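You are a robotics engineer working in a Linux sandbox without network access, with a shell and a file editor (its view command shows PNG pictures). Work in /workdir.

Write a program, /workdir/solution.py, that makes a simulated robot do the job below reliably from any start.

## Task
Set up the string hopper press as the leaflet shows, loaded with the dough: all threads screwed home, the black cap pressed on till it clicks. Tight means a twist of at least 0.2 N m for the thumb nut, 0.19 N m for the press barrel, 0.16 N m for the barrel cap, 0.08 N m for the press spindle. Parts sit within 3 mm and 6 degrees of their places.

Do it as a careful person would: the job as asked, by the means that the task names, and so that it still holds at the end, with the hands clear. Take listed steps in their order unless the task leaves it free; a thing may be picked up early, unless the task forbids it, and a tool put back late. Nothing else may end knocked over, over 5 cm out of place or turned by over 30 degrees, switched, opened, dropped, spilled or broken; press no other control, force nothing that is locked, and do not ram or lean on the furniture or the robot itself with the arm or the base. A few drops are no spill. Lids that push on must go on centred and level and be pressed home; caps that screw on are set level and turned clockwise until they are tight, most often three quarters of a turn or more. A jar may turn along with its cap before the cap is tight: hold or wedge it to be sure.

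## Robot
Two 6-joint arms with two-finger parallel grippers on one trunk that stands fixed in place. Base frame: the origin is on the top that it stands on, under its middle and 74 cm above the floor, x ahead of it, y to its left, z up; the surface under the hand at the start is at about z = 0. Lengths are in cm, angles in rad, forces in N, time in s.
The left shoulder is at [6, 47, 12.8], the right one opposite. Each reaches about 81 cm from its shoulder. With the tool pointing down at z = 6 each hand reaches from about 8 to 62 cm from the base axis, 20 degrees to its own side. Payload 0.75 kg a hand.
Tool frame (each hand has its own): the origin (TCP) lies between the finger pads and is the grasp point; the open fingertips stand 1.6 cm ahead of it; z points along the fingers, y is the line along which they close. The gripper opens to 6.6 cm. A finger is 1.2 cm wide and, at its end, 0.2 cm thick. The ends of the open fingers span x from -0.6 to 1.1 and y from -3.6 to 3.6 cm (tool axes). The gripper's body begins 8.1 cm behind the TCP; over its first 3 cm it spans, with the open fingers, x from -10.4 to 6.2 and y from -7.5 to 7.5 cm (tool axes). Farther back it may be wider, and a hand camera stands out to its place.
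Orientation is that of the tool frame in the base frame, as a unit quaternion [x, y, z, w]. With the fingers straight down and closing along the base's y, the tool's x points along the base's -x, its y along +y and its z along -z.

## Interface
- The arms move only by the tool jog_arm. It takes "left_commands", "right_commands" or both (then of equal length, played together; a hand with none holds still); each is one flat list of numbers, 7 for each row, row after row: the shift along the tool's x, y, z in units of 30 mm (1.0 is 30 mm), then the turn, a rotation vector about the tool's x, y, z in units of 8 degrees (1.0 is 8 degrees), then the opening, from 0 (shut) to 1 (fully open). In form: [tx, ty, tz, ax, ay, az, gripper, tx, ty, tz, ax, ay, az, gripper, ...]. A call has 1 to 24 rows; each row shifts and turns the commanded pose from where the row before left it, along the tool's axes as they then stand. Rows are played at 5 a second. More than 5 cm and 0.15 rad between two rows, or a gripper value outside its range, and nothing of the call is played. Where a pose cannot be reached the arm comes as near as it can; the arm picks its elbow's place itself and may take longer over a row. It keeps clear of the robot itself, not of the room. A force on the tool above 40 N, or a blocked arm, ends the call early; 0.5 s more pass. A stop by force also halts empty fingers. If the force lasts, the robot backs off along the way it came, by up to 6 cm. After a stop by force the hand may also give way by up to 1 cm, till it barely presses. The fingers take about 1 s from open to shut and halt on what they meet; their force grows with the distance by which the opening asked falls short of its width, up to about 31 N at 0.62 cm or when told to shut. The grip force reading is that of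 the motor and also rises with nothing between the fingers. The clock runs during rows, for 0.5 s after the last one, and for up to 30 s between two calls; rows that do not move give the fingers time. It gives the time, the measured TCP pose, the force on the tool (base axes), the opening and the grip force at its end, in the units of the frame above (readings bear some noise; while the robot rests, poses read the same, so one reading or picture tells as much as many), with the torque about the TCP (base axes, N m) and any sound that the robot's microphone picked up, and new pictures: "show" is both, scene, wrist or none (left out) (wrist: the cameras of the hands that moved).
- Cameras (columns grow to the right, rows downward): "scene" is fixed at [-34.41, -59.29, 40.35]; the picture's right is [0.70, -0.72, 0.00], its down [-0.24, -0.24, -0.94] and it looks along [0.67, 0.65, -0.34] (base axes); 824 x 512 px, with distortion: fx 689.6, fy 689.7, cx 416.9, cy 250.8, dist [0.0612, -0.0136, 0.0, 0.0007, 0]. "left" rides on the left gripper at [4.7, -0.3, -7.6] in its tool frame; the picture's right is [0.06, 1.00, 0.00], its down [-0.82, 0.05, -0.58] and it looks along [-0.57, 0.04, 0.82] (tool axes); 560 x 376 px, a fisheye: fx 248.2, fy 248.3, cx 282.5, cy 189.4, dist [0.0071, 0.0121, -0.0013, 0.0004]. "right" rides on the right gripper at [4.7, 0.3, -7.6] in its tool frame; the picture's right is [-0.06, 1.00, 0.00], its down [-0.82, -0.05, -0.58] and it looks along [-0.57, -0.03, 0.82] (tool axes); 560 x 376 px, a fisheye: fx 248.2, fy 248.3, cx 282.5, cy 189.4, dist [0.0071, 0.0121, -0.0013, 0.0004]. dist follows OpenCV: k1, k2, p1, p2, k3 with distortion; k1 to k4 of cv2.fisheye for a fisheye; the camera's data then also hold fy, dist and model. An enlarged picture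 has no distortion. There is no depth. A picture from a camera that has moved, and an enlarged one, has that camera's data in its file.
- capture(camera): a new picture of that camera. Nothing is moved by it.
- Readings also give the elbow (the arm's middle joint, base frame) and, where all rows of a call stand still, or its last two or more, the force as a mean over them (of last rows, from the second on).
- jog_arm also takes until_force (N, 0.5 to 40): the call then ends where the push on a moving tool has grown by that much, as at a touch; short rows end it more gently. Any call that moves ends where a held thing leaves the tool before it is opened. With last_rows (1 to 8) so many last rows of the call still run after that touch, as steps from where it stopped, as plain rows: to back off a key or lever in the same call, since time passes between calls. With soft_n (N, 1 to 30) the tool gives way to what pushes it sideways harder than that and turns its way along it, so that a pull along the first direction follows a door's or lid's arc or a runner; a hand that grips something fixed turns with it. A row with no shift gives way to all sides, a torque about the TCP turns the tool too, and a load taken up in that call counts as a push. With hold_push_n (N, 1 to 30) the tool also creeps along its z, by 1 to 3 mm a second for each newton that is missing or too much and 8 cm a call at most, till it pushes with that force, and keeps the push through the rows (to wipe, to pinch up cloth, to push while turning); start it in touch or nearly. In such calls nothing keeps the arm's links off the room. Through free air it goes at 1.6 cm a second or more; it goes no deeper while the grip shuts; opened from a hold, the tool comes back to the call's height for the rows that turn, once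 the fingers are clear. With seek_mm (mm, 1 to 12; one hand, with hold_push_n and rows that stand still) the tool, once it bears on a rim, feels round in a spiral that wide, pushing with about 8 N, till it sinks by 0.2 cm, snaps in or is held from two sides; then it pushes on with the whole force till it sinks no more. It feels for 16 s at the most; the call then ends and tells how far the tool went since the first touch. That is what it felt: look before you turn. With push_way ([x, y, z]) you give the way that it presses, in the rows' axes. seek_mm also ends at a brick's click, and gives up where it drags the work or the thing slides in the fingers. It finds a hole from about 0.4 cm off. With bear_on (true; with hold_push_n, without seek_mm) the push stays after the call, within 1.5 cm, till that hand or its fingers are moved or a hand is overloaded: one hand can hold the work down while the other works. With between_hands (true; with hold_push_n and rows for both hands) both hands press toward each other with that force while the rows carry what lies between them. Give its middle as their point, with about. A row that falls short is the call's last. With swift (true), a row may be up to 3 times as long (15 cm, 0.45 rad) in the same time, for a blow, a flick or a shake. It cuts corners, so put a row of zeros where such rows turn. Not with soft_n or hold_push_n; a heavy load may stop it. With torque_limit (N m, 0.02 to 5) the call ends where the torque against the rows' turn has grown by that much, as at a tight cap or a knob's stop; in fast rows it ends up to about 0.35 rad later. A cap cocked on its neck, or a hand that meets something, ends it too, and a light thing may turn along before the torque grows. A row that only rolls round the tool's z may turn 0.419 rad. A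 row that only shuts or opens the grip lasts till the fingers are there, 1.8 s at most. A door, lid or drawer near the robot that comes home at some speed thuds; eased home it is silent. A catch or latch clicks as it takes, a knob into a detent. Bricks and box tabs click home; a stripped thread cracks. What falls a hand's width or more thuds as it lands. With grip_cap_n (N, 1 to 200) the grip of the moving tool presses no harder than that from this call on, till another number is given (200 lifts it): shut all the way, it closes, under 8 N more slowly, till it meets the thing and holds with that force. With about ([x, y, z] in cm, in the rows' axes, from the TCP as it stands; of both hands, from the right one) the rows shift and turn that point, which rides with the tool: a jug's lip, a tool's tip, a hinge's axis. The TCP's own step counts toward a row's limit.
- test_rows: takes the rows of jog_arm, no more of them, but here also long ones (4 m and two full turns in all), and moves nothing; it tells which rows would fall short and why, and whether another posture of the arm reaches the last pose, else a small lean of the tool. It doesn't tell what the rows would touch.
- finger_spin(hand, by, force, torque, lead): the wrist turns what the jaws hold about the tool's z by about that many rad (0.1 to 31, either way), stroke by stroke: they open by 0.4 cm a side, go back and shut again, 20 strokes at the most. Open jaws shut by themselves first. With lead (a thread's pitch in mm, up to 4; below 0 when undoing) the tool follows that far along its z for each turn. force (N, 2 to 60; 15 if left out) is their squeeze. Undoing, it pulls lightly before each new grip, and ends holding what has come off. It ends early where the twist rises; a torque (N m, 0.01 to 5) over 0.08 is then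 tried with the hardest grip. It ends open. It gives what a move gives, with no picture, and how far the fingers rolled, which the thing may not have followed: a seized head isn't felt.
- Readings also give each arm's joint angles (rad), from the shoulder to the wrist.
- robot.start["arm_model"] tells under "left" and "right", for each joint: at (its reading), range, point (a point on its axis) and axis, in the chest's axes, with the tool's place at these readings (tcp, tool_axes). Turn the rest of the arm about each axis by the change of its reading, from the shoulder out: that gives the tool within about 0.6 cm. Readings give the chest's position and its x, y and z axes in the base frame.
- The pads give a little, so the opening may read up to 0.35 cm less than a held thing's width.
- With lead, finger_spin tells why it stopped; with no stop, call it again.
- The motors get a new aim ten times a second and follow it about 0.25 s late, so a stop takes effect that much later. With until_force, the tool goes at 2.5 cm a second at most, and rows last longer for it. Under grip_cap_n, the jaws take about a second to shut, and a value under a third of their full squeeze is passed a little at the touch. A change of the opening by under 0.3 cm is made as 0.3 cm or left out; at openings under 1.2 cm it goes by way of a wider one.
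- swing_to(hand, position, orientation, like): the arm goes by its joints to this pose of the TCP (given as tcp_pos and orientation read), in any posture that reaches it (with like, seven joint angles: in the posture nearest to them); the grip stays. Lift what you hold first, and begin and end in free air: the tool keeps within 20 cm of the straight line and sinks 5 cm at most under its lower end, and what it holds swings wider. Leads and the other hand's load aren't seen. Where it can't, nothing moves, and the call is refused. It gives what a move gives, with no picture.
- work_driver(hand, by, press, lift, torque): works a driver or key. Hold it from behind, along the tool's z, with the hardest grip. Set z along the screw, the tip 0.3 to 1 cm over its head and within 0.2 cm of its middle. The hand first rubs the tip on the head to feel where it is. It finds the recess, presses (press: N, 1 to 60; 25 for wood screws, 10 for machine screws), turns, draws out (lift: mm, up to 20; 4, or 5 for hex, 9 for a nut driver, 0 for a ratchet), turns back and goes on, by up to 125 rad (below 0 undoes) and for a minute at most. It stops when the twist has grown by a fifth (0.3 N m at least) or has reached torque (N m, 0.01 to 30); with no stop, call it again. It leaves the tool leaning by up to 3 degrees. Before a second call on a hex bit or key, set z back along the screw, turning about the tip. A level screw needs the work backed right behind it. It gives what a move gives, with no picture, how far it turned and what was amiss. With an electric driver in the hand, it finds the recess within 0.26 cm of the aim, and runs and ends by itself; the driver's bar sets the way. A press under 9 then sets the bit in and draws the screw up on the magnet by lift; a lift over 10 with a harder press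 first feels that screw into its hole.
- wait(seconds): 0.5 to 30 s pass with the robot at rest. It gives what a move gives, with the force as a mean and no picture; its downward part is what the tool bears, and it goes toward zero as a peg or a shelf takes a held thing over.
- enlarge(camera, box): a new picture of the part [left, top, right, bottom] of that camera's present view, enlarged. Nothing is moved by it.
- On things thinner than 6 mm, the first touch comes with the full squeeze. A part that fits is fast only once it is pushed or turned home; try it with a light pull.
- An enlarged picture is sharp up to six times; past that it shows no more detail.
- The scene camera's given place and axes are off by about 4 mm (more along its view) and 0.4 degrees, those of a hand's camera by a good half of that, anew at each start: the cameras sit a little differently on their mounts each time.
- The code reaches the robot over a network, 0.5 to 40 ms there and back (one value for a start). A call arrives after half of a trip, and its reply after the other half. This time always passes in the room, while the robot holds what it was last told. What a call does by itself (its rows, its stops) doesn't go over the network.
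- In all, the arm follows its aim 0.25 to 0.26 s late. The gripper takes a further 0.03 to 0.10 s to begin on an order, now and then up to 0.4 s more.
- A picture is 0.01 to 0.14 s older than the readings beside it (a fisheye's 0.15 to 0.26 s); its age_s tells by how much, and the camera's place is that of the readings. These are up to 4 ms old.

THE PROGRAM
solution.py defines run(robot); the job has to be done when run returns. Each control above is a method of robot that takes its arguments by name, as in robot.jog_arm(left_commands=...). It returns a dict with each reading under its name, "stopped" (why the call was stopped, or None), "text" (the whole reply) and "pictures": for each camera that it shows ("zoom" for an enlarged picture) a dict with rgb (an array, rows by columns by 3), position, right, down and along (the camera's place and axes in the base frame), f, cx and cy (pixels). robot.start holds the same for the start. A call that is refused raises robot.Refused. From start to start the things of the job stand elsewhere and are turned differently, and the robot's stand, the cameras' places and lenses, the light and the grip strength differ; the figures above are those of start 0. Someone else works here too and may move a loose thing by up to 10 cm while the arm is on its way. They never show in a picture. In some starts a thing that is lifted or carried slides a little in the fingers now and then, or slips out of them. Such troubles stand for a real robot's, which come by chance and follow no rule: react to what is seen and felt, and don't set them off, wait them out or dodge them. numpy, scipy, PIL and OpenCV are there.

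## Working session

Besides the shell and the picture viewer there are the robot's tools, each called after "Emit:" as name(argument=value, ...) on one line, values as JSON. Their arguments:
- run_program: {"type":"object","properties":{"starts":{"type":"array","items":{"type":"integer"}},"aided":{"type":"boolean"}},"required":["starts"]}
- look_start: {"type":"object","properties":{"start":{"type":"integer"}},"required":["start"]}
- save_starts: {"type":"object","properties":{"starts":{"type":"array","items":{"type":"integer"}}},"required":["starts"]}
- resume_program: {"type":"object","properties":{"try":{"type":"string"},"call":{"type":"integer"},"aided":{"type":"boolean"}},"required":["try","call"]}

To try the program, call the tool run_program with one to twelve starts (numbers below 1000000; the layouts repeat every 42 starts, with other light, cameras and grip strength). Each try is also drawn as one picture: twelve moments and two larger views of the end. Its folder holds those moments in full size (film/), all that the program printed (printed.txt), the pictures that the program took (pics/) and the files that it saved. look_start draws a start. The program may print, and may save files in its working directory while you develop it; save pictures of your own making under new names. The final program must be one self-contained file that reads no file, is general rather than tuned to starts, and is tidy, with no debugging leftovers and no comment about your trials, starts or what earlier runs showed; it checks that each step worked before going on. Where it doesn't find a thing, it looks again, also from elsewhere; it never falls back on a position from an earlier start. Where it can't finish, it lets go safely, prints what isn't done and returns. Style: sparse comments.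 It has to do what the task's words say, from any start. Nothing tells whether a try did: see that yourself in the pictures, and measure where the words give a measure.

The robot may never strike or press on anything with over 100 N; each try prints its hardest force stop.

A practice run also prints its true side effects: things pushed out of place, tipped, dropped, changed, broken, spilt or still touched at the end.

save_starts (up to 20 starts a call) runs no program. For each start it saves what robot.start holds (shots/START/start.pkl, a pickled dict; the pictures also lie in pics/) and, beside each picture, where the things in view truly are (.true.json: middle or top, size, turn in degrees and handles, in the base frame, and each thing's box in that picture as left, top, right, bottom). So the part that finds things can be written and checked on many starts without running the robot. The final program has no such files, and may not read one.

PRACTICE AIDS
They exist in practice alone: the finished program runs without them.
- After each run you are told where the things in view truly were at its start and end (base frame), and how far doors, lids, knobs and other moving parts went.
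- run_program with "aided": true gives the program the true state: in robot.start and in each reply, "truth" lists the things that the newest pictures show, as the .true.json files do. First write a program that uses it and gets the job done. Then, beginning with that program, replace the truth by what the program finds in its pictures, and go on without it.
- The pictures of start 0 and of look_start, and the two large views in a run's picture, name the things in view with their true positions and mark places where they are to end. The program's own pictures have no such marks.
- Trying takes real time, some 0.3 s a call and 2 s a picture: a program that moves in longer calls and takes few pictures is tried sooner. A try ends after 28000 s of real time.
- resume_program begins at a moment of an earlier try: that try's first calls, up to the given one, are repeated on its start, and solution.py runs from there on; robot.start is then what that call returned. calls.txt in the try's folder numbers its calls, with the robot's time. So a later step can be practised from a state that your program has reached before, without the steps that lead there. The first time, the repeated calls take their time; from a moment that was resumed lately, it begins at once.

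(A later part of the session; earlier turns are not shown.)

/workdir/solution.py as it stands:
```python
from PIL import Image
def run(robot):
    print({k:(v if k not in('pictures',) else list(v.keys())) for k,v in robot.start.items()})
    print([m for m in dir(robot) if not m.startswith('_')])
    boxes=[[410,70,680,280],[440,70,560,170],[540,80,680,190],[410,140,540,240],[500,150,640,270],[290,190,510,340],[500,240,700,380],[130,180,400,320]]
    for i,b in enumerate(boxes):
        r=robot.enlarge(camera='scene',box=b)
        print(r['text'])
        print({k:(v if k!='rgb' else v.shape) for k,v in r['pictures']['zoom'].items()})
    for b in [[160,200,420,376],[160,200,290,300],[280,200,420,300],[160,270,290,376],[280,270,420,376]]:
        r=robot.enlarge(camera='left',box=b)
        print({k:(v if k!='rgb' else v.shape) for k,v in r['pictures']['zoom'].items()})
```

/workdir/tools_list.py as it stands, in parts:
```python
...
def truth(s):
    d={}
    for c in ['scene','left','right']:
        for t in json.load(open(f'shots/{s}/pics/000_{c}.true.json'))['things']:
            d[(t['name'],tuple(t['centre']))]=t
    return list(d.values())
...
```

```bash
mkdir -p /workdir/dev; cd /workdir; cat > dev/basic.py <<'EOF'
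import numpy as np, pickle, time, os
from scipy.spatial.transform import Rotation as Rot
DOWN=np.diag([-1.,1.,-1.])
def rv(v): return Rot.from_rotvec(v).as_matrix()
def logr(R): return Rot.from_matrix(R).as_rotvec()
def down(yaw=0,pitch=0):
    return rv([0,0,np.radians(yaw)])@DOWN@rv([0,np.radians(pitch),0])
class Rig:
    def __init__(s,robot):
        s.r=robot; s.last=robot.start; s.log=[]
        s.cmd={h:s.pose(h) for h in('left','right')}
        s.grip={h:min(1,s.last[h+'_finger_gap']/6.6) for h in('left','right')}
        s.n=0
    def pose(s,h):
        return np.array(s.last[h+'_tcp_pos']),Rot.from_quat(s.last[h+'_orientation']).as_matrix()
    def call(s,name,**k):
        t=time.time()
        r=getattr(s.r,name)(**k); s.n+=1
        if 'left_tcp_pos' in r or 'right_tcp_pos' in r: s.last={**s.last,**r}
        s.log.append(dict(n=s.n,name=name,args=k,reply=r,last={a:b for a,b in s.last.items() if a not in('pictures','text')},cmd=dict(s.cmd),dt=time.time()-t))
        return r
    def go(s,h,p=None,R=None,g=None,step=3.,turn=.12,rest=2,**k):
        p0,R0=s.cmd[h]
        p=p0 if p is None else np.array(p,float); R=R0 if R is None else R
        if g is not None: s.grip[h]=g
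        w=logr(R0.T@R)
        n=int(max(1,np.ceil(np.linalg.norm(p-p0)/step),np.ceil(np.linalg.norm(w)/turn)))
        rows=[];Rc=R0
        for i in range(n):
            rows.append([*(Rc.T@(p-p0)/n/3),*(w/n/np.radians(8)),s.grip[h]]); Rc=Rc@rv(w/n)
        rows+=[[0]*6+[s.grip[h]]]*rest
        s.cmd[h]=(p,R)
        for i in range(0,len(rows),24):
            r=s.call('jog_arm',**{h+'_commands':[float(x) for row in rows[i:i+24] for x in row]},**k)
            if r['stopped']: print('STOP',r['stopped']);break
        return r
    def show(s,h,tag=''):
        p,R=s.pose(h);pc,Rc=s.cmd[h]
        print(tag,s.n,h,'t',s.last['time_s'],'p',p,'err',np.round(p-pc,2),np.round(np.degrees(logr(R@Rc.T)),2),'F',s.last[h+'_ft_force'],s.last[h+'_torque'],'gap',s.last[h+'_finger_gap'],s.last[h+'_finger_force'],'dt %.2f'%s.log[-1]['dt'])
    def save(s):
        for e in s.log:
            for c in e['reply'].get('pictures',{}).values(): c.pop('rgb',None)
        pickle.dump(s.log,open('log.pkl','wb'))
EOF
cat > /tmp/main.py <<'EOF'
def run(robot):
    print(os.getcwd(),os.cpu_count(),os.path.exists('/workdir/dev/basic.py'))
    import cv2,scipy; print(cv2.__version__,np.__version__,scipy.__version__)
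    g=Rig(robot)
    r=g.go('right',[30,-30,28],down()); g.show('right'); print(r['text'])
    r=g.go('left',[36,7,24],down(0,0)); g.show('left')
    r=g.go('left',[40,7,22],down(0,-15)); g.show('left')
    g.call('capture',camera='left')
    for b in [[140,120,420,376],[170,170,290,290],[270,170,390,290]]:
        g.call('enlarge',camera='left',box=b); print(g.log[-1]['dt'])
    for p,R in [([36,7,20],down()),([32,7,14],down()),([32,7,14],down(-45)),([32,7,14],down(-90)),([32,7,14],down(45)),([26,7,12],down()),([24,7,12],down(0,-20)),([32,7,14],down())]:
        g.go('left',p,R,rest=4); g.show('left')
        g.call('capture',camera='left'); print(g.log[-1]['dt'])
    for i in range(6):
        p=g.cmd['left'][0]+[0.1,0,0]; g.go('left',p); g.show('left','small')
    for i in range(6):
        p=g.cmd['left'][0]+[-0.1,0,0]; g.go('left',p); g.show('left','small')
    for i in range(6):
        p=g.cmd['left'][0]+[0,0,0.1]; g.go('left',p); g.show('left','small')
    for i in range(6):
        p=g.cmd['left'][0]+[0,0,-0.1]; g.go('left',p); g.show('left','small')
    r=g.call('wait',seconds=2);g.show('left'); print(r['text'])
    g.save()
EOF
cat dev/basic.py /tmp/main.py > solution.py
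```

```text
(no output)
```

Emit:
run_program(starts=[0], aided=true)

```text
start 0: the program ran to its end; ended at 56 s after 48 calls; force stops 0; side effects: none; picture: runs/003_start0/film.png
truly, at the start (base frame, cm): press base middle [29.8, 6.9, 4.5], turned -94.0 degrees; steel saucer middle [35.3, 46.9, 1.9], turned -170.0 degrees; press bridge middle [46.0, 37.5, 2.6], turned -90.0 degrees; steel disc middle [27.2, -33.9, 1.5], turned 85.0 degrees; star disc middle [5.6, 30.9, 0.6], turned 0.0 degrees; ribbon disc middle [13.3, 21.5, 0.6], turned 101.0 degrees; noodle disc middle [26.4, 32.4, 1.5], turned -112.0 degrees; dough roll middle [36.8, -25.1, 3.3], turned 2.0 degrees; press piston middle [38.2, -35.7, 2.1], turned 51.0 degrees; hand wheel middle [35.2, -16.5, 1.7], turned -90.0 degrees; thumb nut middle [33.5, 31.5, 1.8], turned 90.0 degrees; thumb nut middle [42.7, 25.1, 1.8], turned -3.0 degrees; press barrel middle [44.4, -14.0, 3.6], turned 49.0 degrees; barrel cap middle [51.2, -23.2, 2.4], turned 133.0 degrees; press spindle middle [20.2, -31.5, 2.1], turned -166.0 degrees; wheel cap middle [19.5, -22.2, 1.2], turned -180.0 degrees
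truly, at the end (base frame, cm): press base middle [29.8, 6.9, 4.5], turned -94.0 degrees; steel saucer middle [35.3, 46.9, 1.9], turned -170.0 degrees; press bridge middle [46.0, 37.5, 2.6], turned -90.0 degrees; steel disc middle [27.2, -33.9, 1.5], turned 85.0 degrees; star disc middle [5.6, 30.9, 0.6], turned 0.0 degrees; ribbon disc middle [13.3, 21.5, 0.6], turned 101.0 degrees; noodle disc middle [26.4, 32.4, 1.5], turned -112.0 degrees; dough roll middle [36.8, -25.1, 3.3], turned 2.0 degrees; press piston middle [38.2, -35.7, 2.1], turned 51.0 degrees; hand wheel middle [35.2, -16.5, 1.7], turned -90.0 degrees; thumb nut middle [33.5, 31.5, 1.8], turned 90.0 degrees; thumb nut middle [42.7, 25.1, 1.8], turned -3.0 degrees; press barrel middle [44.4, -14.0, 3.6], turned 49.0 degrees; barrel cap middle [51.2, -23.2, 2.4], turned 133.0 degrees; press spindle middle [20.2, -31.5, 2.1], turned -166.0 degrees; wheel cap middle [19.5, -22.2, 1.2], turned -180.0 degrees
6  6.98 14.18] err [ 0.16 -0.02 -0.02] [-0.34 -0.23  0.  ] F [-0.2, 0.0, -0.4] [-0.2, -0.14, 0.0] gap 6.6 0.1 dt 1.03
small 38 left t 43.2 p [32.14  7.   14.19] err [ 0.14  0.   -0.11] [-0.34 -0.11  0.  ] F [-1.0, 1.0, -0.9] [-0.17, -0.11, -0.05] gap 6.6 0.0 dt 1.04
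small 39 left t 44.4 p [32.14  7.   14.2 ] err [ 0.14  0.   -0.2 ] [-0.34 -0.11  0.  ] F [-1.3, 1.8, -0.1] [-0.17, -0.15, -0.04] gap 6.6 0.0 dt 1.81
small 40 left t 45.5 p [32.09  7.05 14.21] err [ 0.09  0.05 -0.29] [-0.11  0.11  0.  ] F [-2.9, 4.7, -1.7] [-0.17, -0.16, -0.04] gap 6.6 0.0 dt 0.83
small 41 left t 46.6 p [32.05  7.08 14.23] err [ 0.05  0.08 -0.37] [0.   0.11 0.  ] F [-1.2, 3.2, -2.5] [-0.18, -0.15, -0.01] gap 6.6 0.1 dt 0.92
small 42 left t 47.7 p [32.05  7.07 14.25] err [ 0.05  0.07 -0.25] [-0.11  0.11  0.  ] F [-1.5, 3.7, -2.1] [-0.07, -0.11, -0.02] gap 6.6 0.1 dt 1.03
small 43 left t 48.8 p [32.05  7.06 14.27] err [ 0.05  0.06 -0.13] [-0.11  0.11  0.  ] F [-1.9, 2.8, -0.8] [0.03, 0.0, -0.03] gap 6.6 0.1 dt 0.73
small 44 left t 50.0 p [32.05  7.05 14.27] err [ 0.05  0.05 -0.03] [-0.11  0.11  0.  ] F [0.1, 0.8, 0.2] [0.16, 0.08, -0.04] gap 6.6 0.0 dt 2.24
small 45 left t 51.1 p [32.07  7.01 14.28] err [0.07 0.01 0.08] [-0.23  0.    0.  ] F [2.7, -3.1, 2.1] [0.2, 0.12, -0.02] gap 6.6 0.1 dt 0.71
small 46 left t 52.2 p [32.09  6.96 14.26] err [ 0.09 -0.04  0.16] [-0.46 -0.11  0.  ] F [3.2, -4.4, 3.1] [0.19, 0.09, 0.02] gap 6.6 0.1 dt 1.05
small 47 left t 53.3 p [32.12  6.95 14.15] err [ 0.12 -0.05  0.15] [-0.46 -0.11  0.  ] F [3.0, -5.4, 3.0] [0.22, 0.08, -0.05] gap 6.6 0.0 dt 1.09
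 48 left t 55.8 p [32.1   6.95 14.08] err [ 0.1  -0.05  0.08] [-0.46 -0.11 -0.11] F [2.8, -4.1, 2.6] [0.16, 0.09, -0.03] gap 6.6 0.1 dt 1.94
time_s: 55.8
left_tcp_pos: [32.1, 6.95, 14.08]
left_orientation: [0.001, 1.0, -0.004, 0.001]
left_ft_force: [2.8, -4.1, 2.6]
left_mean force: [3.05, -4.35, 3.07]
left_torque: [0.16, 0.09, -0.03]
left_finger_gap: 6.6
left_finger_force: 0.1
left_joint angles: [0.993, 0.428, 0.0, 1.26, 0.003, 1.447, 0.99]
left_elbow: [15.78, 31.99, 37.6]
right_tcp_pos: [29.97, -29.95, 27.84]
right_orientation: [-0.002, 1.0, -0.003, -0.001]
right_ft_force: [1.7, 1.5, 0.7]
right_mean force: [1.61, 1.23, 0.55]
right_torque: [0.0, 0.05, 0.02]
right_finger_gap: 6.6
right_finger_force: 0.0
right_joint angles: [0.62, -0.201, 0.0, 1.625, -0.003, 1.723, 0.616]
right_elbow: [5.88, -47.1, 43.4]
chest position: [-0.01, -0.01, 12.79]
chest axes: [[1.0, 0.0, 0.0], [0.0, 1.0, 0.0], [0.0, 0.0, 1.0]]
```

```bash
cd /workdir; cat runs/002*/printed.txt; ls runs/002* runs/002*/pics
```

```text
cat: 'runs/002*/printed.txt': No such file or directory
ls: cannot access 'runs/002*': No such file or directory
ls: cannot access 'runs/002*/pics': No such file or directory
```

```bash
cd /workdir; cat runs/003*/printed.txt | cut -c1-200 | grep -v '^right_\|^left_' | head -42; ls runs/003* runs/003*/pics | tr '\n' ' '; python3 - <<'EOF'
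from PIL import Image
import glob
fs=sorted(glob.glob('/workdir/runs/003_start0/pics/*.png'))[3:]
print(fs)
im=Image.new('RGB',(1680,560))
for i in range(3): im.paste(Image.open(fs[1+i]).rotate(180),(560*i,0))
im.save('/tmp/a.png')
im=Image.new('RGB',(1680,376*3))
for i,f in enumerate([fs[0]]+fs[4:]): im.paste(Image.open(f),(560*(i%3),376*(i//3)))
im.save('/tmp/b.png')
EOF
```

```text
/workdir/runs/003_start0 2 True
4.12.0 2.3.5 1.16.1
 1 right t 1.8 p [ 30.3  -29.72  27.67] err [ 0.3   0.28 -0.33] [-0.46  0.34  0.23] F [7.1, 4.7, 3.5] [0.05, -0.21, -0.02] gap 6.6 0.1 dt 1.75
time_s: 1.8
right joints allow a turn about the tool's z of: [2.443, -3.665]
chest position: [-0.01, -0.01, 12.79]
chest axes: [[1.0, 0.0, 0.0], [0.0, 1.0, 0.0], [0.0, 0.0, 1.0]]
 2 left t 3.3 p [35.81  7.19 24.39] err [-0.19  0.19  0.39] [-0.23  0.11  0.11] F [-5.7, 6.5, -3.2] [0.22, 0.06, 0.04] gap 6.6 0.1 dt 1.43
 3 left t 4.8 p [40.2   6.85 20.54] err [ 0.2  -0.15 -1.46] [ 1.07  1.45 -0.21] F [10.4, -14.8, 5.8] [0.13, 0.22, 0.06] gap 6.6 0.0 dt 1.41
2.015139579772949
1.8062694072723389
1.955482006072998
 8 left t 6.9 p [35.99  6.8  19.73] err [-0.01 -0.2  -0.27] [-0.11  0.11 -0.11] F [0.8, -0.4, -0.7] [-0.14, -0.22, 0.0] gap 6.6 0.1 dt 1.34
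2.7016441822052
 10 left t 8.8 p [32.22  7.04 12.8 ] err [ 0.22  0.04 -1.2 ] [ 1.15  0.92 -0.23] F [8.3, -11.7, 1.7] [0.2, 0.07, -0.04] gap 6.6 0.1 dt 1.90
1.6557128429412842
 12 left t 11.6 p [32.13  7.   12.88] err [ 0.13  0.   -1.12] [0.97 0.84 0.44] F [4.2, -5.6, -2.0] [-0.1, -0.07, 0.03] gap 6.6 0.1 dt 2.24
2.0222527980804443
 14 left t 14.3 p [32.11  6.98 12.95] err [ 0.11 -0.02 -1.05] [0.89 0.89 0.32] F [2.5, -6.0, -1.2] [-0.12, -0.07, 0.0] gap 6.6 0.1 dt 2.13
2.8651046752929688
 16 left t 19.7 p [32.08  7.   13.03] err [ 0.08  0.   -0.97] [ 0.93  0.76 -0.18] F [5.4, -8.5, 0.8] [0.09, 0.09, 0.0] gap 6.6 0.0 dt 3.90
2.5647966861724854
 18 left t 22.4 p [26.02  6.98 11.02] err [ 0.02 -0.02 -0.98] [1.15 0.57 0.23] F [5.5, -10.6, 0.1] [0.17, 0.0, 0.03] gap 6.6 0.0 dt 1.83
1.5384738445281982
 20 left t 24.3 p [24.11  6.94 11.22] err [ 0.11 -0.06 -0.78] [1.   0.08 0.29] F [3.1, -8.4, -0.9] [0.15, 0.11, 0.03] gap 6.6 0.3 dt 1.78
1.2809579372406006
 22 left t 26.3 p [31.76  7.1  14.44] err [-0.24  0.1   0.44] [-0.57 -0.34  0.11] F [-6.8, 9.3, -4.0] [-0.14, -0.18, 0.03] gap 6.6 0.1 dt 1.79
2.7229762077331543
small 24 left t 27.4 p [31.86  7.07 14.41] err [-0.24  0.07  0.41] [-0.57 -0.34  0.  ] F [-7.4, 10.5, -4.1] [-0.17, -0.15, 0.0] gap 6.6 0.0 dt 1.21
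small 25 left t 28.5 p [31.91  7.08 14.42] err [-0.29  0.08  0.42] [-0.57 -0.34  0.  ] F [-5.8, 7.0, -2.0] [0.01, -0.07, -0.01] gap 6.6 0.0 dt 1.22
small 26 left t 29.7 p [32.07  7.02 14.38] err [-0.23  0.02  0.38] [-0.57 -0.34  0.  ] F [-7.3, 9.9, -2.8] [-0.12, -0.18, 0.04] gap 6.6 0.0 dt 1.21
small 27 left t 30.8 p [32.16  7.04 14.39] err [-0.24  0.04  0.39] [-0.57 -0.34  0.  ] F [-6.7, 9.5, -3.0] [-0.11, -0.14, 0.01] gap 6.6 0.1 dt 1.17
small 28 left t 32.0 p [32.32  7.03 14.35] err [-0.18  0.03  0.35] [-0.57 -0.34  0.  ] F [-5.8, 8.3, -1.8] [-0.06, -0.12, 0.01] gap 6.6 0.1 dt 1.27
small 29 left t 33.1 p [32.42  7.04 14.37] err [-0.18  0.04  0.37] [-0.57 -0.34  0.  ] F [-7.2, 9.4, -3.0] [-0.1, -0.16, 0.01] gap 6.6 0.0 dt 1.93
small 30 left t 34.2 p [32.45  7.03 14.34] err [-0.05  0.03  0.34] [-0.57 -0.34  0.  ] F [-6.9, 9.9, -3.3] [-0.11, -0.16, -0.03] gap 6.6 0.2 dt 1.00
small 31 left t 35.4 p [32.46  7.02 14.35] err [0.06 0.02 0.35] [-0.57 -0.34  0.  ] F [-4.1, 6.3, -1.9] [-0.06, -0.1, 0.0] gap 6.6 0.0 dt 1.03
small 32 left t 36.5 p [32.46  7.02 14.34] err [0.16 0.02 0.34] [-0.57 -0.34  0.  ] F [-0.6, 2.7, -0.3] [0.09, -0.04, -0.03] gap 6.6 0.0 dt 1.01
small 33 left t 37.6 p [32.44  7.05 14.3 ] err [0.24 0.05 0.3 ] [-0.57 -0.34  0.  ] F [2.5, -2.8, 2.8] [0.14, 0.04, -0.03] gap 6.6 0.0 dt 1.05
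small 34 left t 38.7 p [32.35  7.   14.29] err [0.25 0.   0.29] [-0.57 -0.34  0.  ] F [1.6, -1.3, 1.9] [0.03, -0.02, -0.04] gap 6.6 0.1 dt 2.12
small 35 left t 39.9 p [32.19  6.98 14.2 ] err [ 0.19 -0.02  0.2 ] [-0.46 -0.23  0.  ] F [2.6, -4.0, 2.7] [0.2, 0.08, -0.03] gap 6.6 0.1 dt 1.02
small 36 left t 41.0 p [32.17  6.97 14.19] err [ 0.17 -0.03  0.09] [-0.46 -0.23  0.  ] F [0.6, -0.3, 1.3] [-0.06, -0.08, -0.04] gap 6.6 0.2 dt 1.00
small 37 left t 42.1 p [32.16  6.98 14.18] err [ 0.16 -0.02 -0.02] [-0.34 -0.23  0.  ] F [-0.2, 0.0, -0.4] [-0.2, -0.14, 0.0] gap 6.6 0.1 dt 1.03
runs/003_start0: calls.txt film film.png log.pkl pics printed.txt solution.py  runs/003_start0/pics: 000_left.json 000_left.png 000_right.json 000_right.png 000_scene.json 000_scene.png 004_left.json 004_left.png 005_zoom.json 005_zoom.png 006_zoom.json 006_zoom.png 007_zoom.json 007_zoom.png 010_left.json 010_left.png 012_left.json 012_left.png 014_left.json 014_left.png 017_left.json 017_left.png 020_left.json 020_left.png 022_left.json 022_left.png 024_left.json 024_left.png 027_left.json 027_left.png ['/workdir/runs/003_start0/pics/004_left.png', '/workdir/runs/003_start0/pics/005_zoom.png', '/workdir/runs/003_start0/pics/006_zoom.png', '/workdir/runs/003_start0/pics/007_zoom.png', '/workdir/runs/003_start0/pics/010_left.png', '/workdir/runs/003_start0/pics/012_left.png', '/workdir/runs/003_start0/pics/014_left.png', '/workdir/runs/003_start0/pics/017_left.png', '/workdir/runs/003_start0/pics/020_left.png', '/workdir/runs/003_start0/pics/022_left.png', '/workdir/runs/003_start0/pics/024_left.png', '/workdir/runs/003_start0/pics/027_left.png']
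```

View /tmp/a.png

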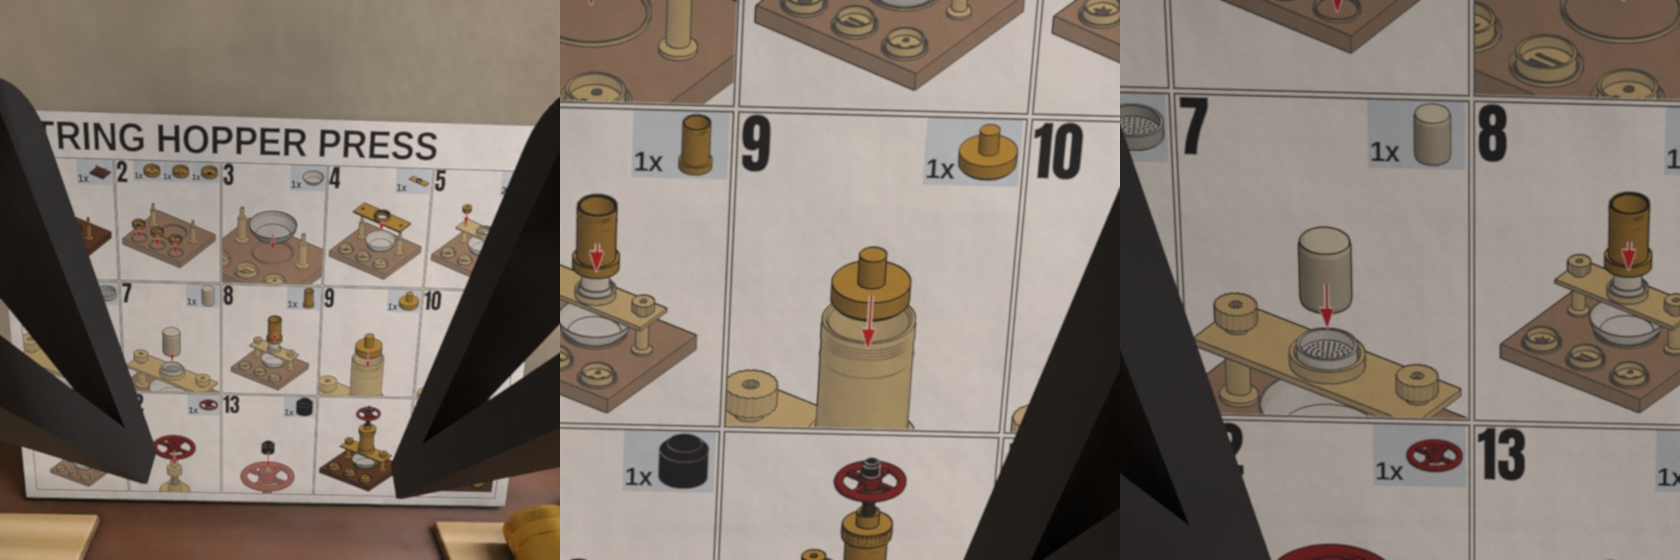

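View /tmp/b.png

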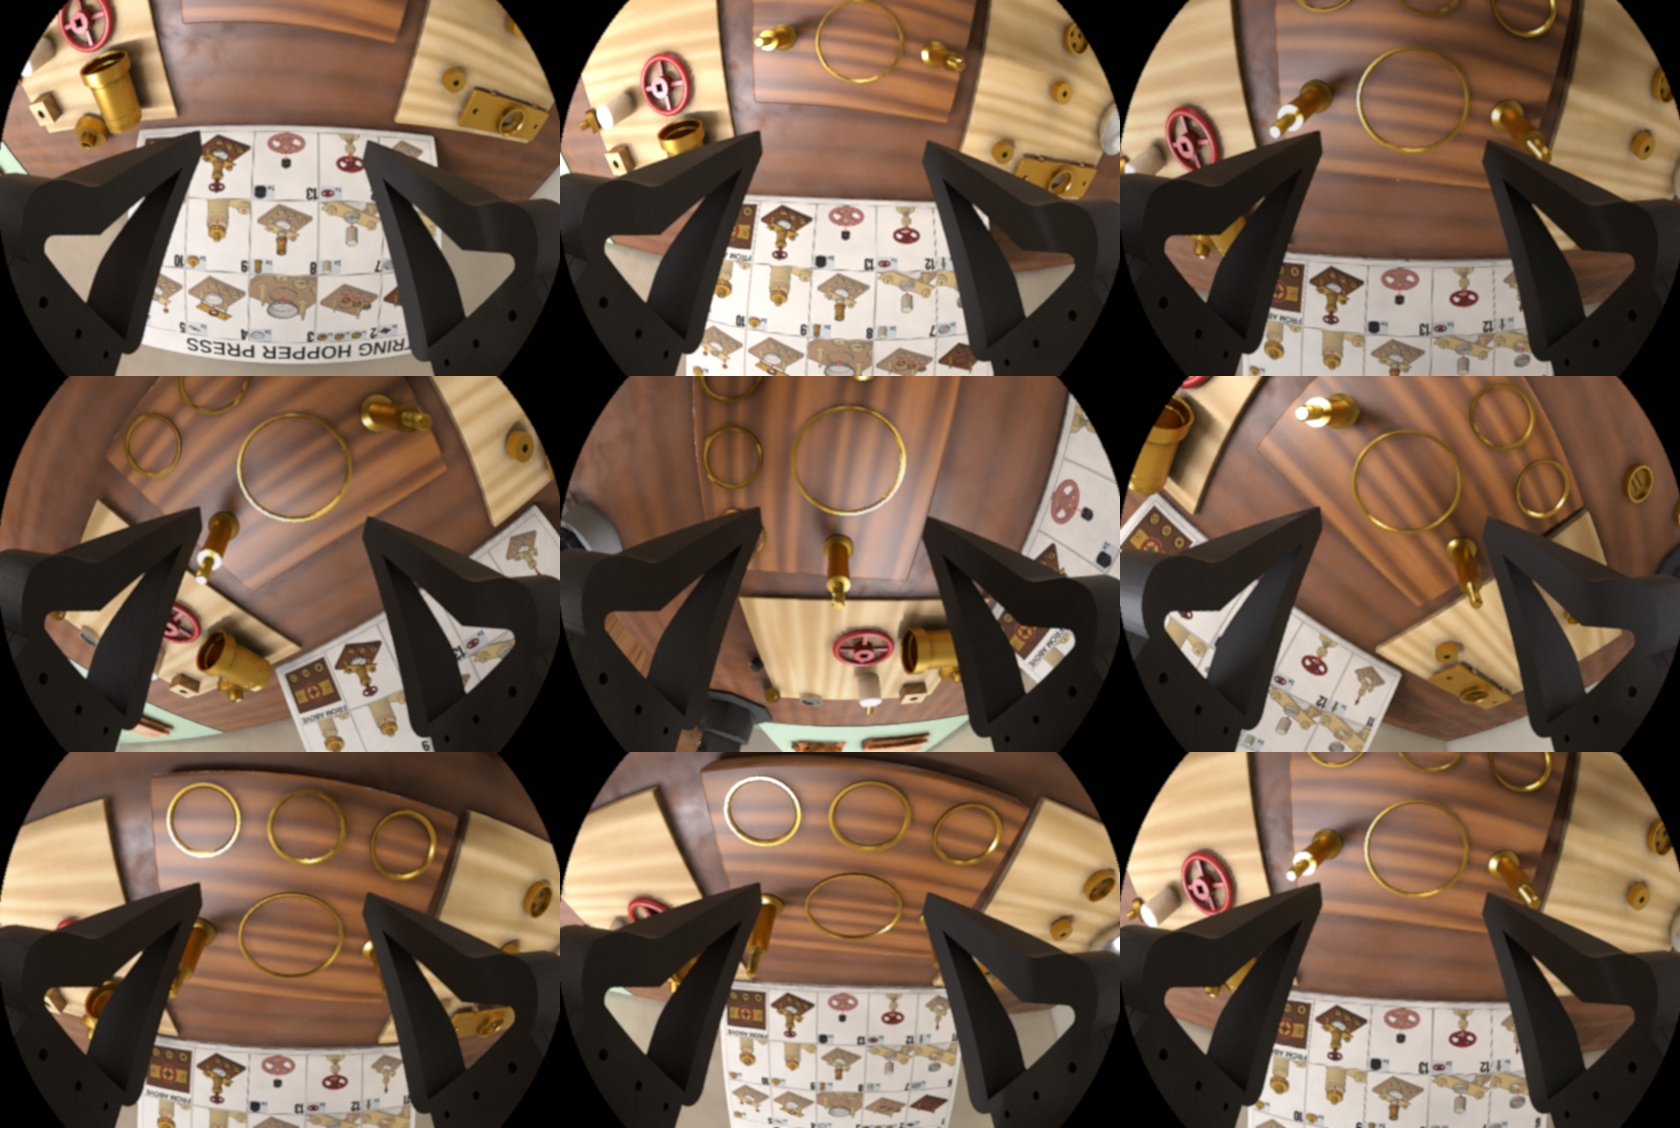

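```bash
cd /workdir
cat > dev/geo.py <<'EOF'
import numpy as np, cv2, json
from scipy.spatial.transform import Rotation as Rot
def rv(v): return Rot.from_rotvec(v).as_matrix()
def logr(R): return Rot.from_matrix(R).as_rotvec()
def T(R=None,p=None):
    M=np.eye(4)
    if R is not None: M[:3,:3]=R
    if p is not None: M[:3,3]=p
    return M
class Cam:
    def __init__(s,d,rgb=None):
        s.d=d; s.rgb=d.get('rgb') if rgb is None else rgb
        R=np.array([d['right'],d['down'],d['along']],float).T
        u,_,v=np.linalg.svd(R); s.T=T(u@v,d['position'])
        s.f=d['f'];s.fy=d.get('fy',s.f);s.cx=d['cx'];s.cy=d['cy'];s.model=d.get('model');s.k=np.array(d.get('dist',[0]*5),float)
    def proj(s,P):
        P=np.asarray(P,float)
        if s.model=='fisheye':
            r=np.hypot(P[...,0],P[...,1])+1e-9;t=np.arctan2(r,P[...,2]);k=s.k
            g=t*(1+k[0]*t**2+k[1]*t**4+k[2]*t**6+k[3]*t**8)/r; x,y=P[...,0]*g,P[...,1]*g
        else:
            x,y=P[...,0]/P[...,2],P[...,1]/P[...,2]
            if s.model=='radial':
                k=s.k;r2=x*x+y*y;g=1+k[0]*r2+k[1]*r2**2+k[4]*r2**3
                x,y=x*g+2*k[2]*x*y+k[3]*(r2+2*x*x),y*g+k[2]*(r2+2*y*y)+2*k[3]*x*y
        return np.stack([s.f*x+s.cx,s.fy*y+s.cy],-1)
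    def ray(s,uv):
        uv=np.asarray(uv,float);x=(uv[...,0]-s.cx)/s.f;y=(uv[...,1]-s.cy)/s.fy
        if s.model=='fisheye':
            r=np.hypot(x,y)+1e-9;t=r.copy();k=s.k
            for _ in range(8): t=r/(1+k[0]*t**2+k[1]*t**4+k[2]*t**6+k[3]*t**8)
            return np.stack([x/r*np.sin(t),y/r*np.sin(t),np.cos(t)],-1)
        if s.model=='radial':
            x0,y0=x,y;k=s.k
            for _ in range(8):
                r2=x*x+y*y;g=1+k[0]*r2+k[1]*r2**2+k[4]*r2**3
                x,y=(x0-2*k[2]*x*y-k[3]*(r2+2*x*x))/g,(y0-k[2]*(r2+2*y*y)-2*k[3]*x*y)/g
        d=np.stack([x,y,np.ones_like(x)],-1);return d/np.linalg.norm(d,axis=-1,keepdims=True)
    def wproj(s,P): return s.proj((np.asarray(P,float)-s.T[:3,3])@s.T[:3,:3])
    def hit(s,uv,z):
        d=s.ray(uv)@s.T[:3,:3].T;o=s.T[:3,3];return o+d*((z-o[2])/d[...,2])[...,None]
def load(path):
    from PIL import Image
    path=path.replace('.png','').replace('.json','')
    return Cam(json.load(open(path+'.json')),np.array(Image.open(path+'.png').convert('RGB')))
class Kin:
    def __init__(s,m,chest):
        i=[0,1,3,4,5,6]
        s.q0=np.array(m['at'])[i];s.pt=np.array(m['point'])[i]+chest;s.ax=np.array(m['axis'])[i];s.ax/=np.linalg.norm(s.ax,axis=1)[:,None]
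        s.lim=np.array(m['range'])[i]
        u,_,v=np.linalg.svd(np.array(m['tool_axes']).T);s.T0=T(u@v,np.array(m['tcp'])+chest)
    def fk(s,q):
        M=np.eye(4);A=[];P=[]
        for a,p,d in zip(s.ax,s.pt,q-s.q0):
            A.append(M[:3,:3]@a);P.append(M[:3,:3]@p+M[:3,3])
            R=rv(a*d);M=M@T(R,p-R@p)
        M=M@s.T0;A=np.array(A);P=np.array(P)
        return M,np.vstack([np.cross(A,M[:3,3]-P).T,A.T])
    def ik(s,M,q):
        q=np.array(q,float)
        for _ in range(30):
            F,J=s.fk(q);e=np.r_[M[:3,3]-F[:3,3],logr(M[:3,:3]@F[:3,:3].T)]
            q+=np.linalg.solve(J,e)
            if abs(e).max()<1e-7:break
        return q
EOF
python3 - <<'EOF'
import sys;sys.path.insert(0,'/workdir/dev')
from geo import *
import pickle
np.set_printoptions(precision=1,suppress=True,linewidth=200)
st=pickle.load(open('/workdir/shots/0/start.pkl','rb'))
K=Kin(st['arm_model']['left'],np.array([0,0,12.8]))
L=pickle.load(open('/workdir/runs/003_start0/log.pkl','rb'))
qp=None
for e in L:
    if e['name']!='jog_arm' or 'left_commands' not in e['args']: continue
    l=e['last'];q=np.array(l['left_joint angles'])[[0,1,3,4,5,6]]
    M=T(Rot.from_quat(l['left_orientation']).as_matrix(),l['left_tcp_pos'])
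    qc=K.ik(T(e['cmd']['left'][1],e['cmd']['left'][0]),q);qr=K.ik(M,q)
    F,J=K.fk(q)
    tau=J.T@np.r_[np.array(l['left_ft_force'])/100,l['left_torque']]
    print(e['n'],'q-qc',(qr-qc)*1000,'dq',(qr-qp)*1000 if qp is not None else '', 'tau',np.round(tau*10,1), 'fk',np.round(F[:3,3]-M[:3,3],2)*10);qp=qr
c=load('/workdir/shots/0/pics/000_scene')
print(c.hit([[408,226],[617,290],[670,258]],0))
c=load('/workdir/shots/1/pics/000_scene')
print(c.hit([[1117-824,199],[1311-824,126]],0),c.hit([[1063-824,69]],23))
print(c.hit(np.array([[1026-824,247],[1157-824,200],[1208-824,337],[1074-824,391],[1285-824,153],[1402-824,109],[1464-824,237],[1341-824,283]]),.9))
EOF
```

```text
2 q-qc [ -0.8 -11.9   7.2   4.2   2.7   2.5] dq  tau [ 2.9  8.1 20.1  0.3 19.3  0.4] fk [-0.1 -0.4 -0.1]
3 q-qc [-5.4 29.6 -4.5 10.7  3.2 -8.2] dq [  14.4  -37.1  214.8 -205.1 -303.3  -12. ] tau [  8.3 -14.1 -43.4   0.3 -34.8   0.2] fk [0.  0.1 0.2]
8 q-qc [ 1.4  5.4 -0.   2.8 -5.8 -0.2] dq [-12.1  -0.    8.5 203.7 118.6   9.2] tau [-2.   1.6 -1.6 -1.7 -4.  -0. ] fk [ 0.2 -0.4 -0.3]
10 q-qc [-5.3 28.1 -4.7  2.3  2.2 -9.6] dq [  60.4  -77.4  359.8   -0.5 -256.6   57.5] tau [ -2.2  -6.  -37.7  -1.6 -26.5  -0.4] fk [-0.3 -0.3  0.5]
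12 q-qc [-3.6 24.6 -1.8  3.1 -0.6  3.7] dq [   1.8   -3.2    2.4    0.3   -2.3 -772. ] tau [ -2.5   8.4 -12.3  -0.9 -15.3   0.3] fk [ 0.1 -0.1 -0.3]
14 q-qc [-3.6 23.9 -3.1  4.6  0.7  1.5] dq [   0.1   -0.4   -1.7    0.9    1.4 -787.4] tau [  5.7   4.4 -13.4   2.4 -14.2   0. ] fk [ 0.2  0.1 -0.5]
16 q-qc [-2.3 21.7 -2.3  2.2  1.3 -5.8] dq [   1.2   -3.     2.2   -1.2   -0.7 2348.7] tau [  0.6  -2.3 -25.4   0.5 -18.8  -0. ] fk [ 0.8 -0.2  0.3]
18 q-qc [-0.2 24.  -3.3  0.   1.6  3.8] dq [ 114.7  -89.   210.    -2.2 -118.9 -663.3] tau [ -1.1  -1.  -31.8  -1.  -22.3   0.3] fk [ 0.2 -0.2  0.6]
20 q-qc [-0.4 22.1 -5.3 -3.8  2.2  5.5] dq [ 191.2  -93.   176.3 -369.5 -159.3  324.5] tau [  2.4   4.2 -21.4  -2.  -15.7  -0.3] fk [-0.5 -0.1 -0.7]
22 q-qc [  2.9 -18.5  14.7   0.4  -7.9   4.9] dq [-300.7  142.1 -369.8  369.7  269.7 -436. ] tau [ 2.9 15.  36.9  0.6 20.9  0.3] fk [ 0.  -0.1 -0.1]
24 q-qc [  3.3 -17.4  14.1   0.4  -8.3   3.2] dq [-1.4  3.1 -3.9  0.   0.8 -3.4] tau [ 2.4 15.2 40.1  0.6 23.5 -0. ] fk [ 0.4 -0.2  0.3]
25 q-qc [  4.  -18.8  16.    0.4  -8.8   3.9] dq [-1.   0.7 -1.4  0.   0.7 -1. ] tau [ 5.1  7.7 26.8  1.4 17.8 -0.1] fk [ 0.1 -0.7  0.8]
26 q-qc [  3.6 -15.6  12.3   0.4  -8.3   3.6] dq [-2.1  5.3 -7.   0.   1.8 -2.1] tau [ 2.9  9.5 35.1  0.5 22.6  0.4] fk [ 0.6  0.3 -0.2]
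27 q-qc [  3.5 -16.5  13.4   0.5  -8.5   3.5] dq [-1.8  1.2 -2.2  0.   1.  -1.8] tau [ 1.8 10.8 34.4  0.2 21.6  0.1] fk [-0.  -0.3  0.3]
28 q-qc [  2.6 -14.8  12.1   0.5  -8.9   2.5] dq [-2.7  3.7 -4.6  0.   0.9 -2.7] tau [ 1.2  5.9 27.9 -0.1 19.1  0.1] fk [-0.2  0.2 -0.2]
29 q-qc [  2.5 -15.2  12.1   0.5  -8.5   2.4] dq [-1.9  1.7 -3.3  0.   1.7 -1.9] tau [ 3.8 10.8 34.8  0.8 21.9  0.1] fk [-0.1  0.2  0.2]
30 q-qc [  0.3 -12.1   8.1   0.5  -7.6   0.2] dq [-0.4  1.1 -0.7  0.  -0.4 -0.4] tau [ 1.7 12.2 36.2 -0.2 22.4 -0.3] fk [-0.4  0.3 -0.4]
31 q-qc [-1.5 -9.6  3.6  0.5 -5.7 -1.6] dq [-0.1  0.5 -1.1  0.   0.6 -0.1] tau [-0.3  6.9 22.1 -0.6 14.  -0. ] fk [-0.3  0.   0.1]
32 q-qc [-3.2 -7.5  0.6  0.5 -4.8 -3.3] dq [-0.   0.   0.3  0.  -0.3 -0. ] tau [-4.4  1.6  7.4 -2.8  5.7 -0.3] fk [-0.3  0.   0.2]
33 q-qc [-5.  -6.6  0.5  0.5 -5.6 -5. ] dq [ 0.  -1.2  3.2  0.  -2.  -0. ] tau [ -2.3 -11.5 -15.7  -1.5  -6.1  -0.3] fk [-0.3  0.1 -0. ]
34 q-qc [-4.6 -4.8 -2.   0.5 -4.9 -4.6] dq [ 2.2 -0.3  0.7 -0.  -0.5  2.2] tau [ -2.6  -8.7 -10.1  -1.6  -3.8  -0.4] fk [-0.2  0.1  0.1]
35 q-qc [-3.5 -3.  -1.9  1.  -4.  -3.7] dq [ 2.8 -0.2  3.3  0.5 -0.4  2.7] tau [  0.4 -10.1 -17.1  -0.4  -7.5  -0.3] fk [ 0.1 -0.5  0.4]
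36 q-qc [-3.1 -2.6  1.2  1.  -7.4 -3.2] dq [ 0.5 -0.1  0.4 -0.  -0.4  0.5] tau [-1.2 -7.1 -6.2 -1.  -2.1 -0.4] fk [ 0.1 -0.3  0.2]
37 q-qc [-2.6 -1.4  2.9 -0.1 -8.7 -2.5] dq [ 0.5  0.8 -0.9 -1.1  1.8  0.7] tau [ 0.8 -0.5 -1.   0.3 -2.2 -0. ] fk [-0.1 -0.   0.3]
38 q-qc [ -3.1  -1.2   5.7   1.6 -10.6  -3.3] dq [-0.6 -0.3  0.1  1.7  1.3 -0.8] tau [ 1.9  2.1  3.9  0.5  0.8 -0.5] fk [ 0.  -0.1  0.2]
39 q-qc [ -3.1  -0.9   8.1   1.6 -13.4  -3.3] dq [ 0.  -0.  -0.3 -0.   0.3  0. ] tau [ 0.9 -2.1  3.2 -0.2  2.2 -0.4] fk [ 0.  -0.1  0.1]
40 q-qc [-3.3  1.   8.1  2.8 -9.7 -3.6] dq [-0.2  1.5 -2.7  1.2  6.8 -0.3] tau [-0.3  5.  15.7 -0.8  8.7 -0.4] fk [-0.   0.2  0.3]
41 q-qc [ -2.5   0.8  11.1   1.7 -10.8  -2.7] dq [ 0.8 -0.6  0.3 -1.1  2.   0.9] tau [-3.5  9.1 12.9 -1.8  4.3 -0.1] fk [0.3 0.1 0.1]
42 q-qc [-2.8 -0.6  9.3  2.8 -9.3 -3.2] dq [-0.3 -1.   1.   1.1 -1.6 -0.5] tau [-3.5  8.3 14.2 -2.1  6.6 -0.2] fk [ 0.3  0.2 -0.1]
43 q-qc [-2.7 -0.8  5.6  2.8 -5.4 -3. ] dq [ 0.1  0.2 -1.  -0.   0.8  0.1] tau [ 0.6  3.6 10.5 -0.1  7.  -0.3] fk [ 0.5 -0.1  0.3]
44 q-qc [-2.6 -0.9  2.4  2.8 -2.1 -2.9] dq [ 0.1  0.3 -0.5 -0.   0.2  0.1] tau [-2.1  0.7  2.6 -1.3  3.  -0.4] fk [0.5 0.  0.3]
45 q-qc [-2.3 -1.7  0.1  2.2 -1.7 -2.5] dq [ 0.4 -0.4  0.4 -0.6 -2.7  0.4] tau [ -2.5  -7.1 -13.4  -1.2  -5.8  -0.2] fk [0.5 0.2 0.2]
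46 q-qc [-2.3 -3.4  0.1  2.7 -4.5 -2.6] dq [ 0.  -1.2  2.7  0.5 -5.9 -0.1] tau [ -1.5 -11.9 -19.9  -0.8  -8.8   0.2] fk [ 0.4  0.5 -0.2]
47 q-qc [-2.7 -2.5 -1.1  2.7 -4.2 -3. ] dq [-0.4  1.4  1.5  0.  -2.9 -0.4] tau [  2.6 -11.2 -21.1   0.3 -10.1  -0.5] fk [ 0.6 -0.1  0.6]
[[ 54.1  28.9   0. ]
 [ 53.7 -14.9   0. ]
 [ 72.  -14.4   0. ]]
[[ 54.   17.9   0. ]
 [ 54.2 -25.5   0. ]] [[70.2 16.8 23. ]]
[[ 50.7  37.7   0.9]
 [ 50.4  10.3   0.9]
 [ 20.7  10.5   0.9]
 [ 20.7  37.3   0.9]
 [ 50.3 -17.9   0.9]
 [ 50.3 -44.5   0.9]
 [ 20.5 -43.9   0.9]
 [ 20.9 -17.5   0.9]]
```

```bash
cd /workdir
cat > /tmp/main.py <<'EOF'
import sys; sys.path.insert(0,'/workdir/dev')
from geo import Cam,T
def run(robot):
    g=Rig(robot)
    tr=robot.start['truth']
    cams={h:Cam(robot.start['pictures'][h]) for h in('left','right')}
    X={h:np.linalg.inv(T(g.pose(h)[1],g.pose(h)[0]))@cams[h].T for h in cams}
    def zoom(h,P,rad,tag):
        p,R=g.pose(h);M=T(R,p)@X[h];Pc=(np.array(P)-M[:3,3])@M[:3,:3]
        uv=cams[h].proj(Pc);s=248*rad/np.linalg.norm(Pc)
        b=[max(0,uv[0]-s),max(0,uv[1]-s),min(560,uv[0]+s),min(376,uv[1]+s)]
        g.call('enlarge',camera=h,box=[int(x) for x in b]); g.log[-1]['tag']=tag
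    def cap(h,tag):
        g.call('capture',camera=h); g.log[-1]['tag']=tag
    import json,glob
    s=os.getcwd().split('start')[-1]
    sys.path.insert(0,'/workdir'); cwd=os.getcwd(); os.chdir('/workdir')
    from tools_list import truth
    tr=truth(s); os.chdir(cwd)
    B=np.array([t for t in tr if t['name']=='press base'][0]['centre'])
    g.go('right',[30,-35,28],down()); g.go('left',[30,35,28],down())
    for h,sg in(('left',1),('right',-1)):
        for p,R in [([18,30*sg,26],down(0,20)),([30,30*sg,26],down(0,20)),([40,30*sg,26],down(0,20))]:
            g.go(h,p,R); cap(h,'survey')
        for d,R in [([0,0,22],down(0,15)),([0,0,13],down(-45*sg,0)),([-2,0,13],down(0,0)),([0,2*sg,13],down(-100*sg,0))]:
            g.go(h,B*[1,1,0]+d,R); cap(h,'base')
        g.go(h,B*[1,1,0]+[0,0,18],down(-30*sg,0)); zoom(h,B*[1,1,.5],12,'base')
        mine=[t for t in tr if t['name']!='press base' and (t['centre'][1]-B[1])*sg>0]
        mine.sort(key=lambda t:-t['centre'][0])
        for t in mine:
            c=np.array(t['centre'])
            yaw=np.degrees(np.arctan2(c[1]-47*sg,c[0]-6))
            if np.hypot(c[1]-47*sg,c[0]-6)<17: continue
            g.go(h,[c[0],c[1],13],down(yaw,0))
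            zoom(h,c,max(t['size'])/2+2.5,t['name'])
        g.go(h,[30,35*sg,25],down())
    g.save()
EOF
cat dev/basic.py /tmp/main.py > solution.py
```

```text
(no output)
```

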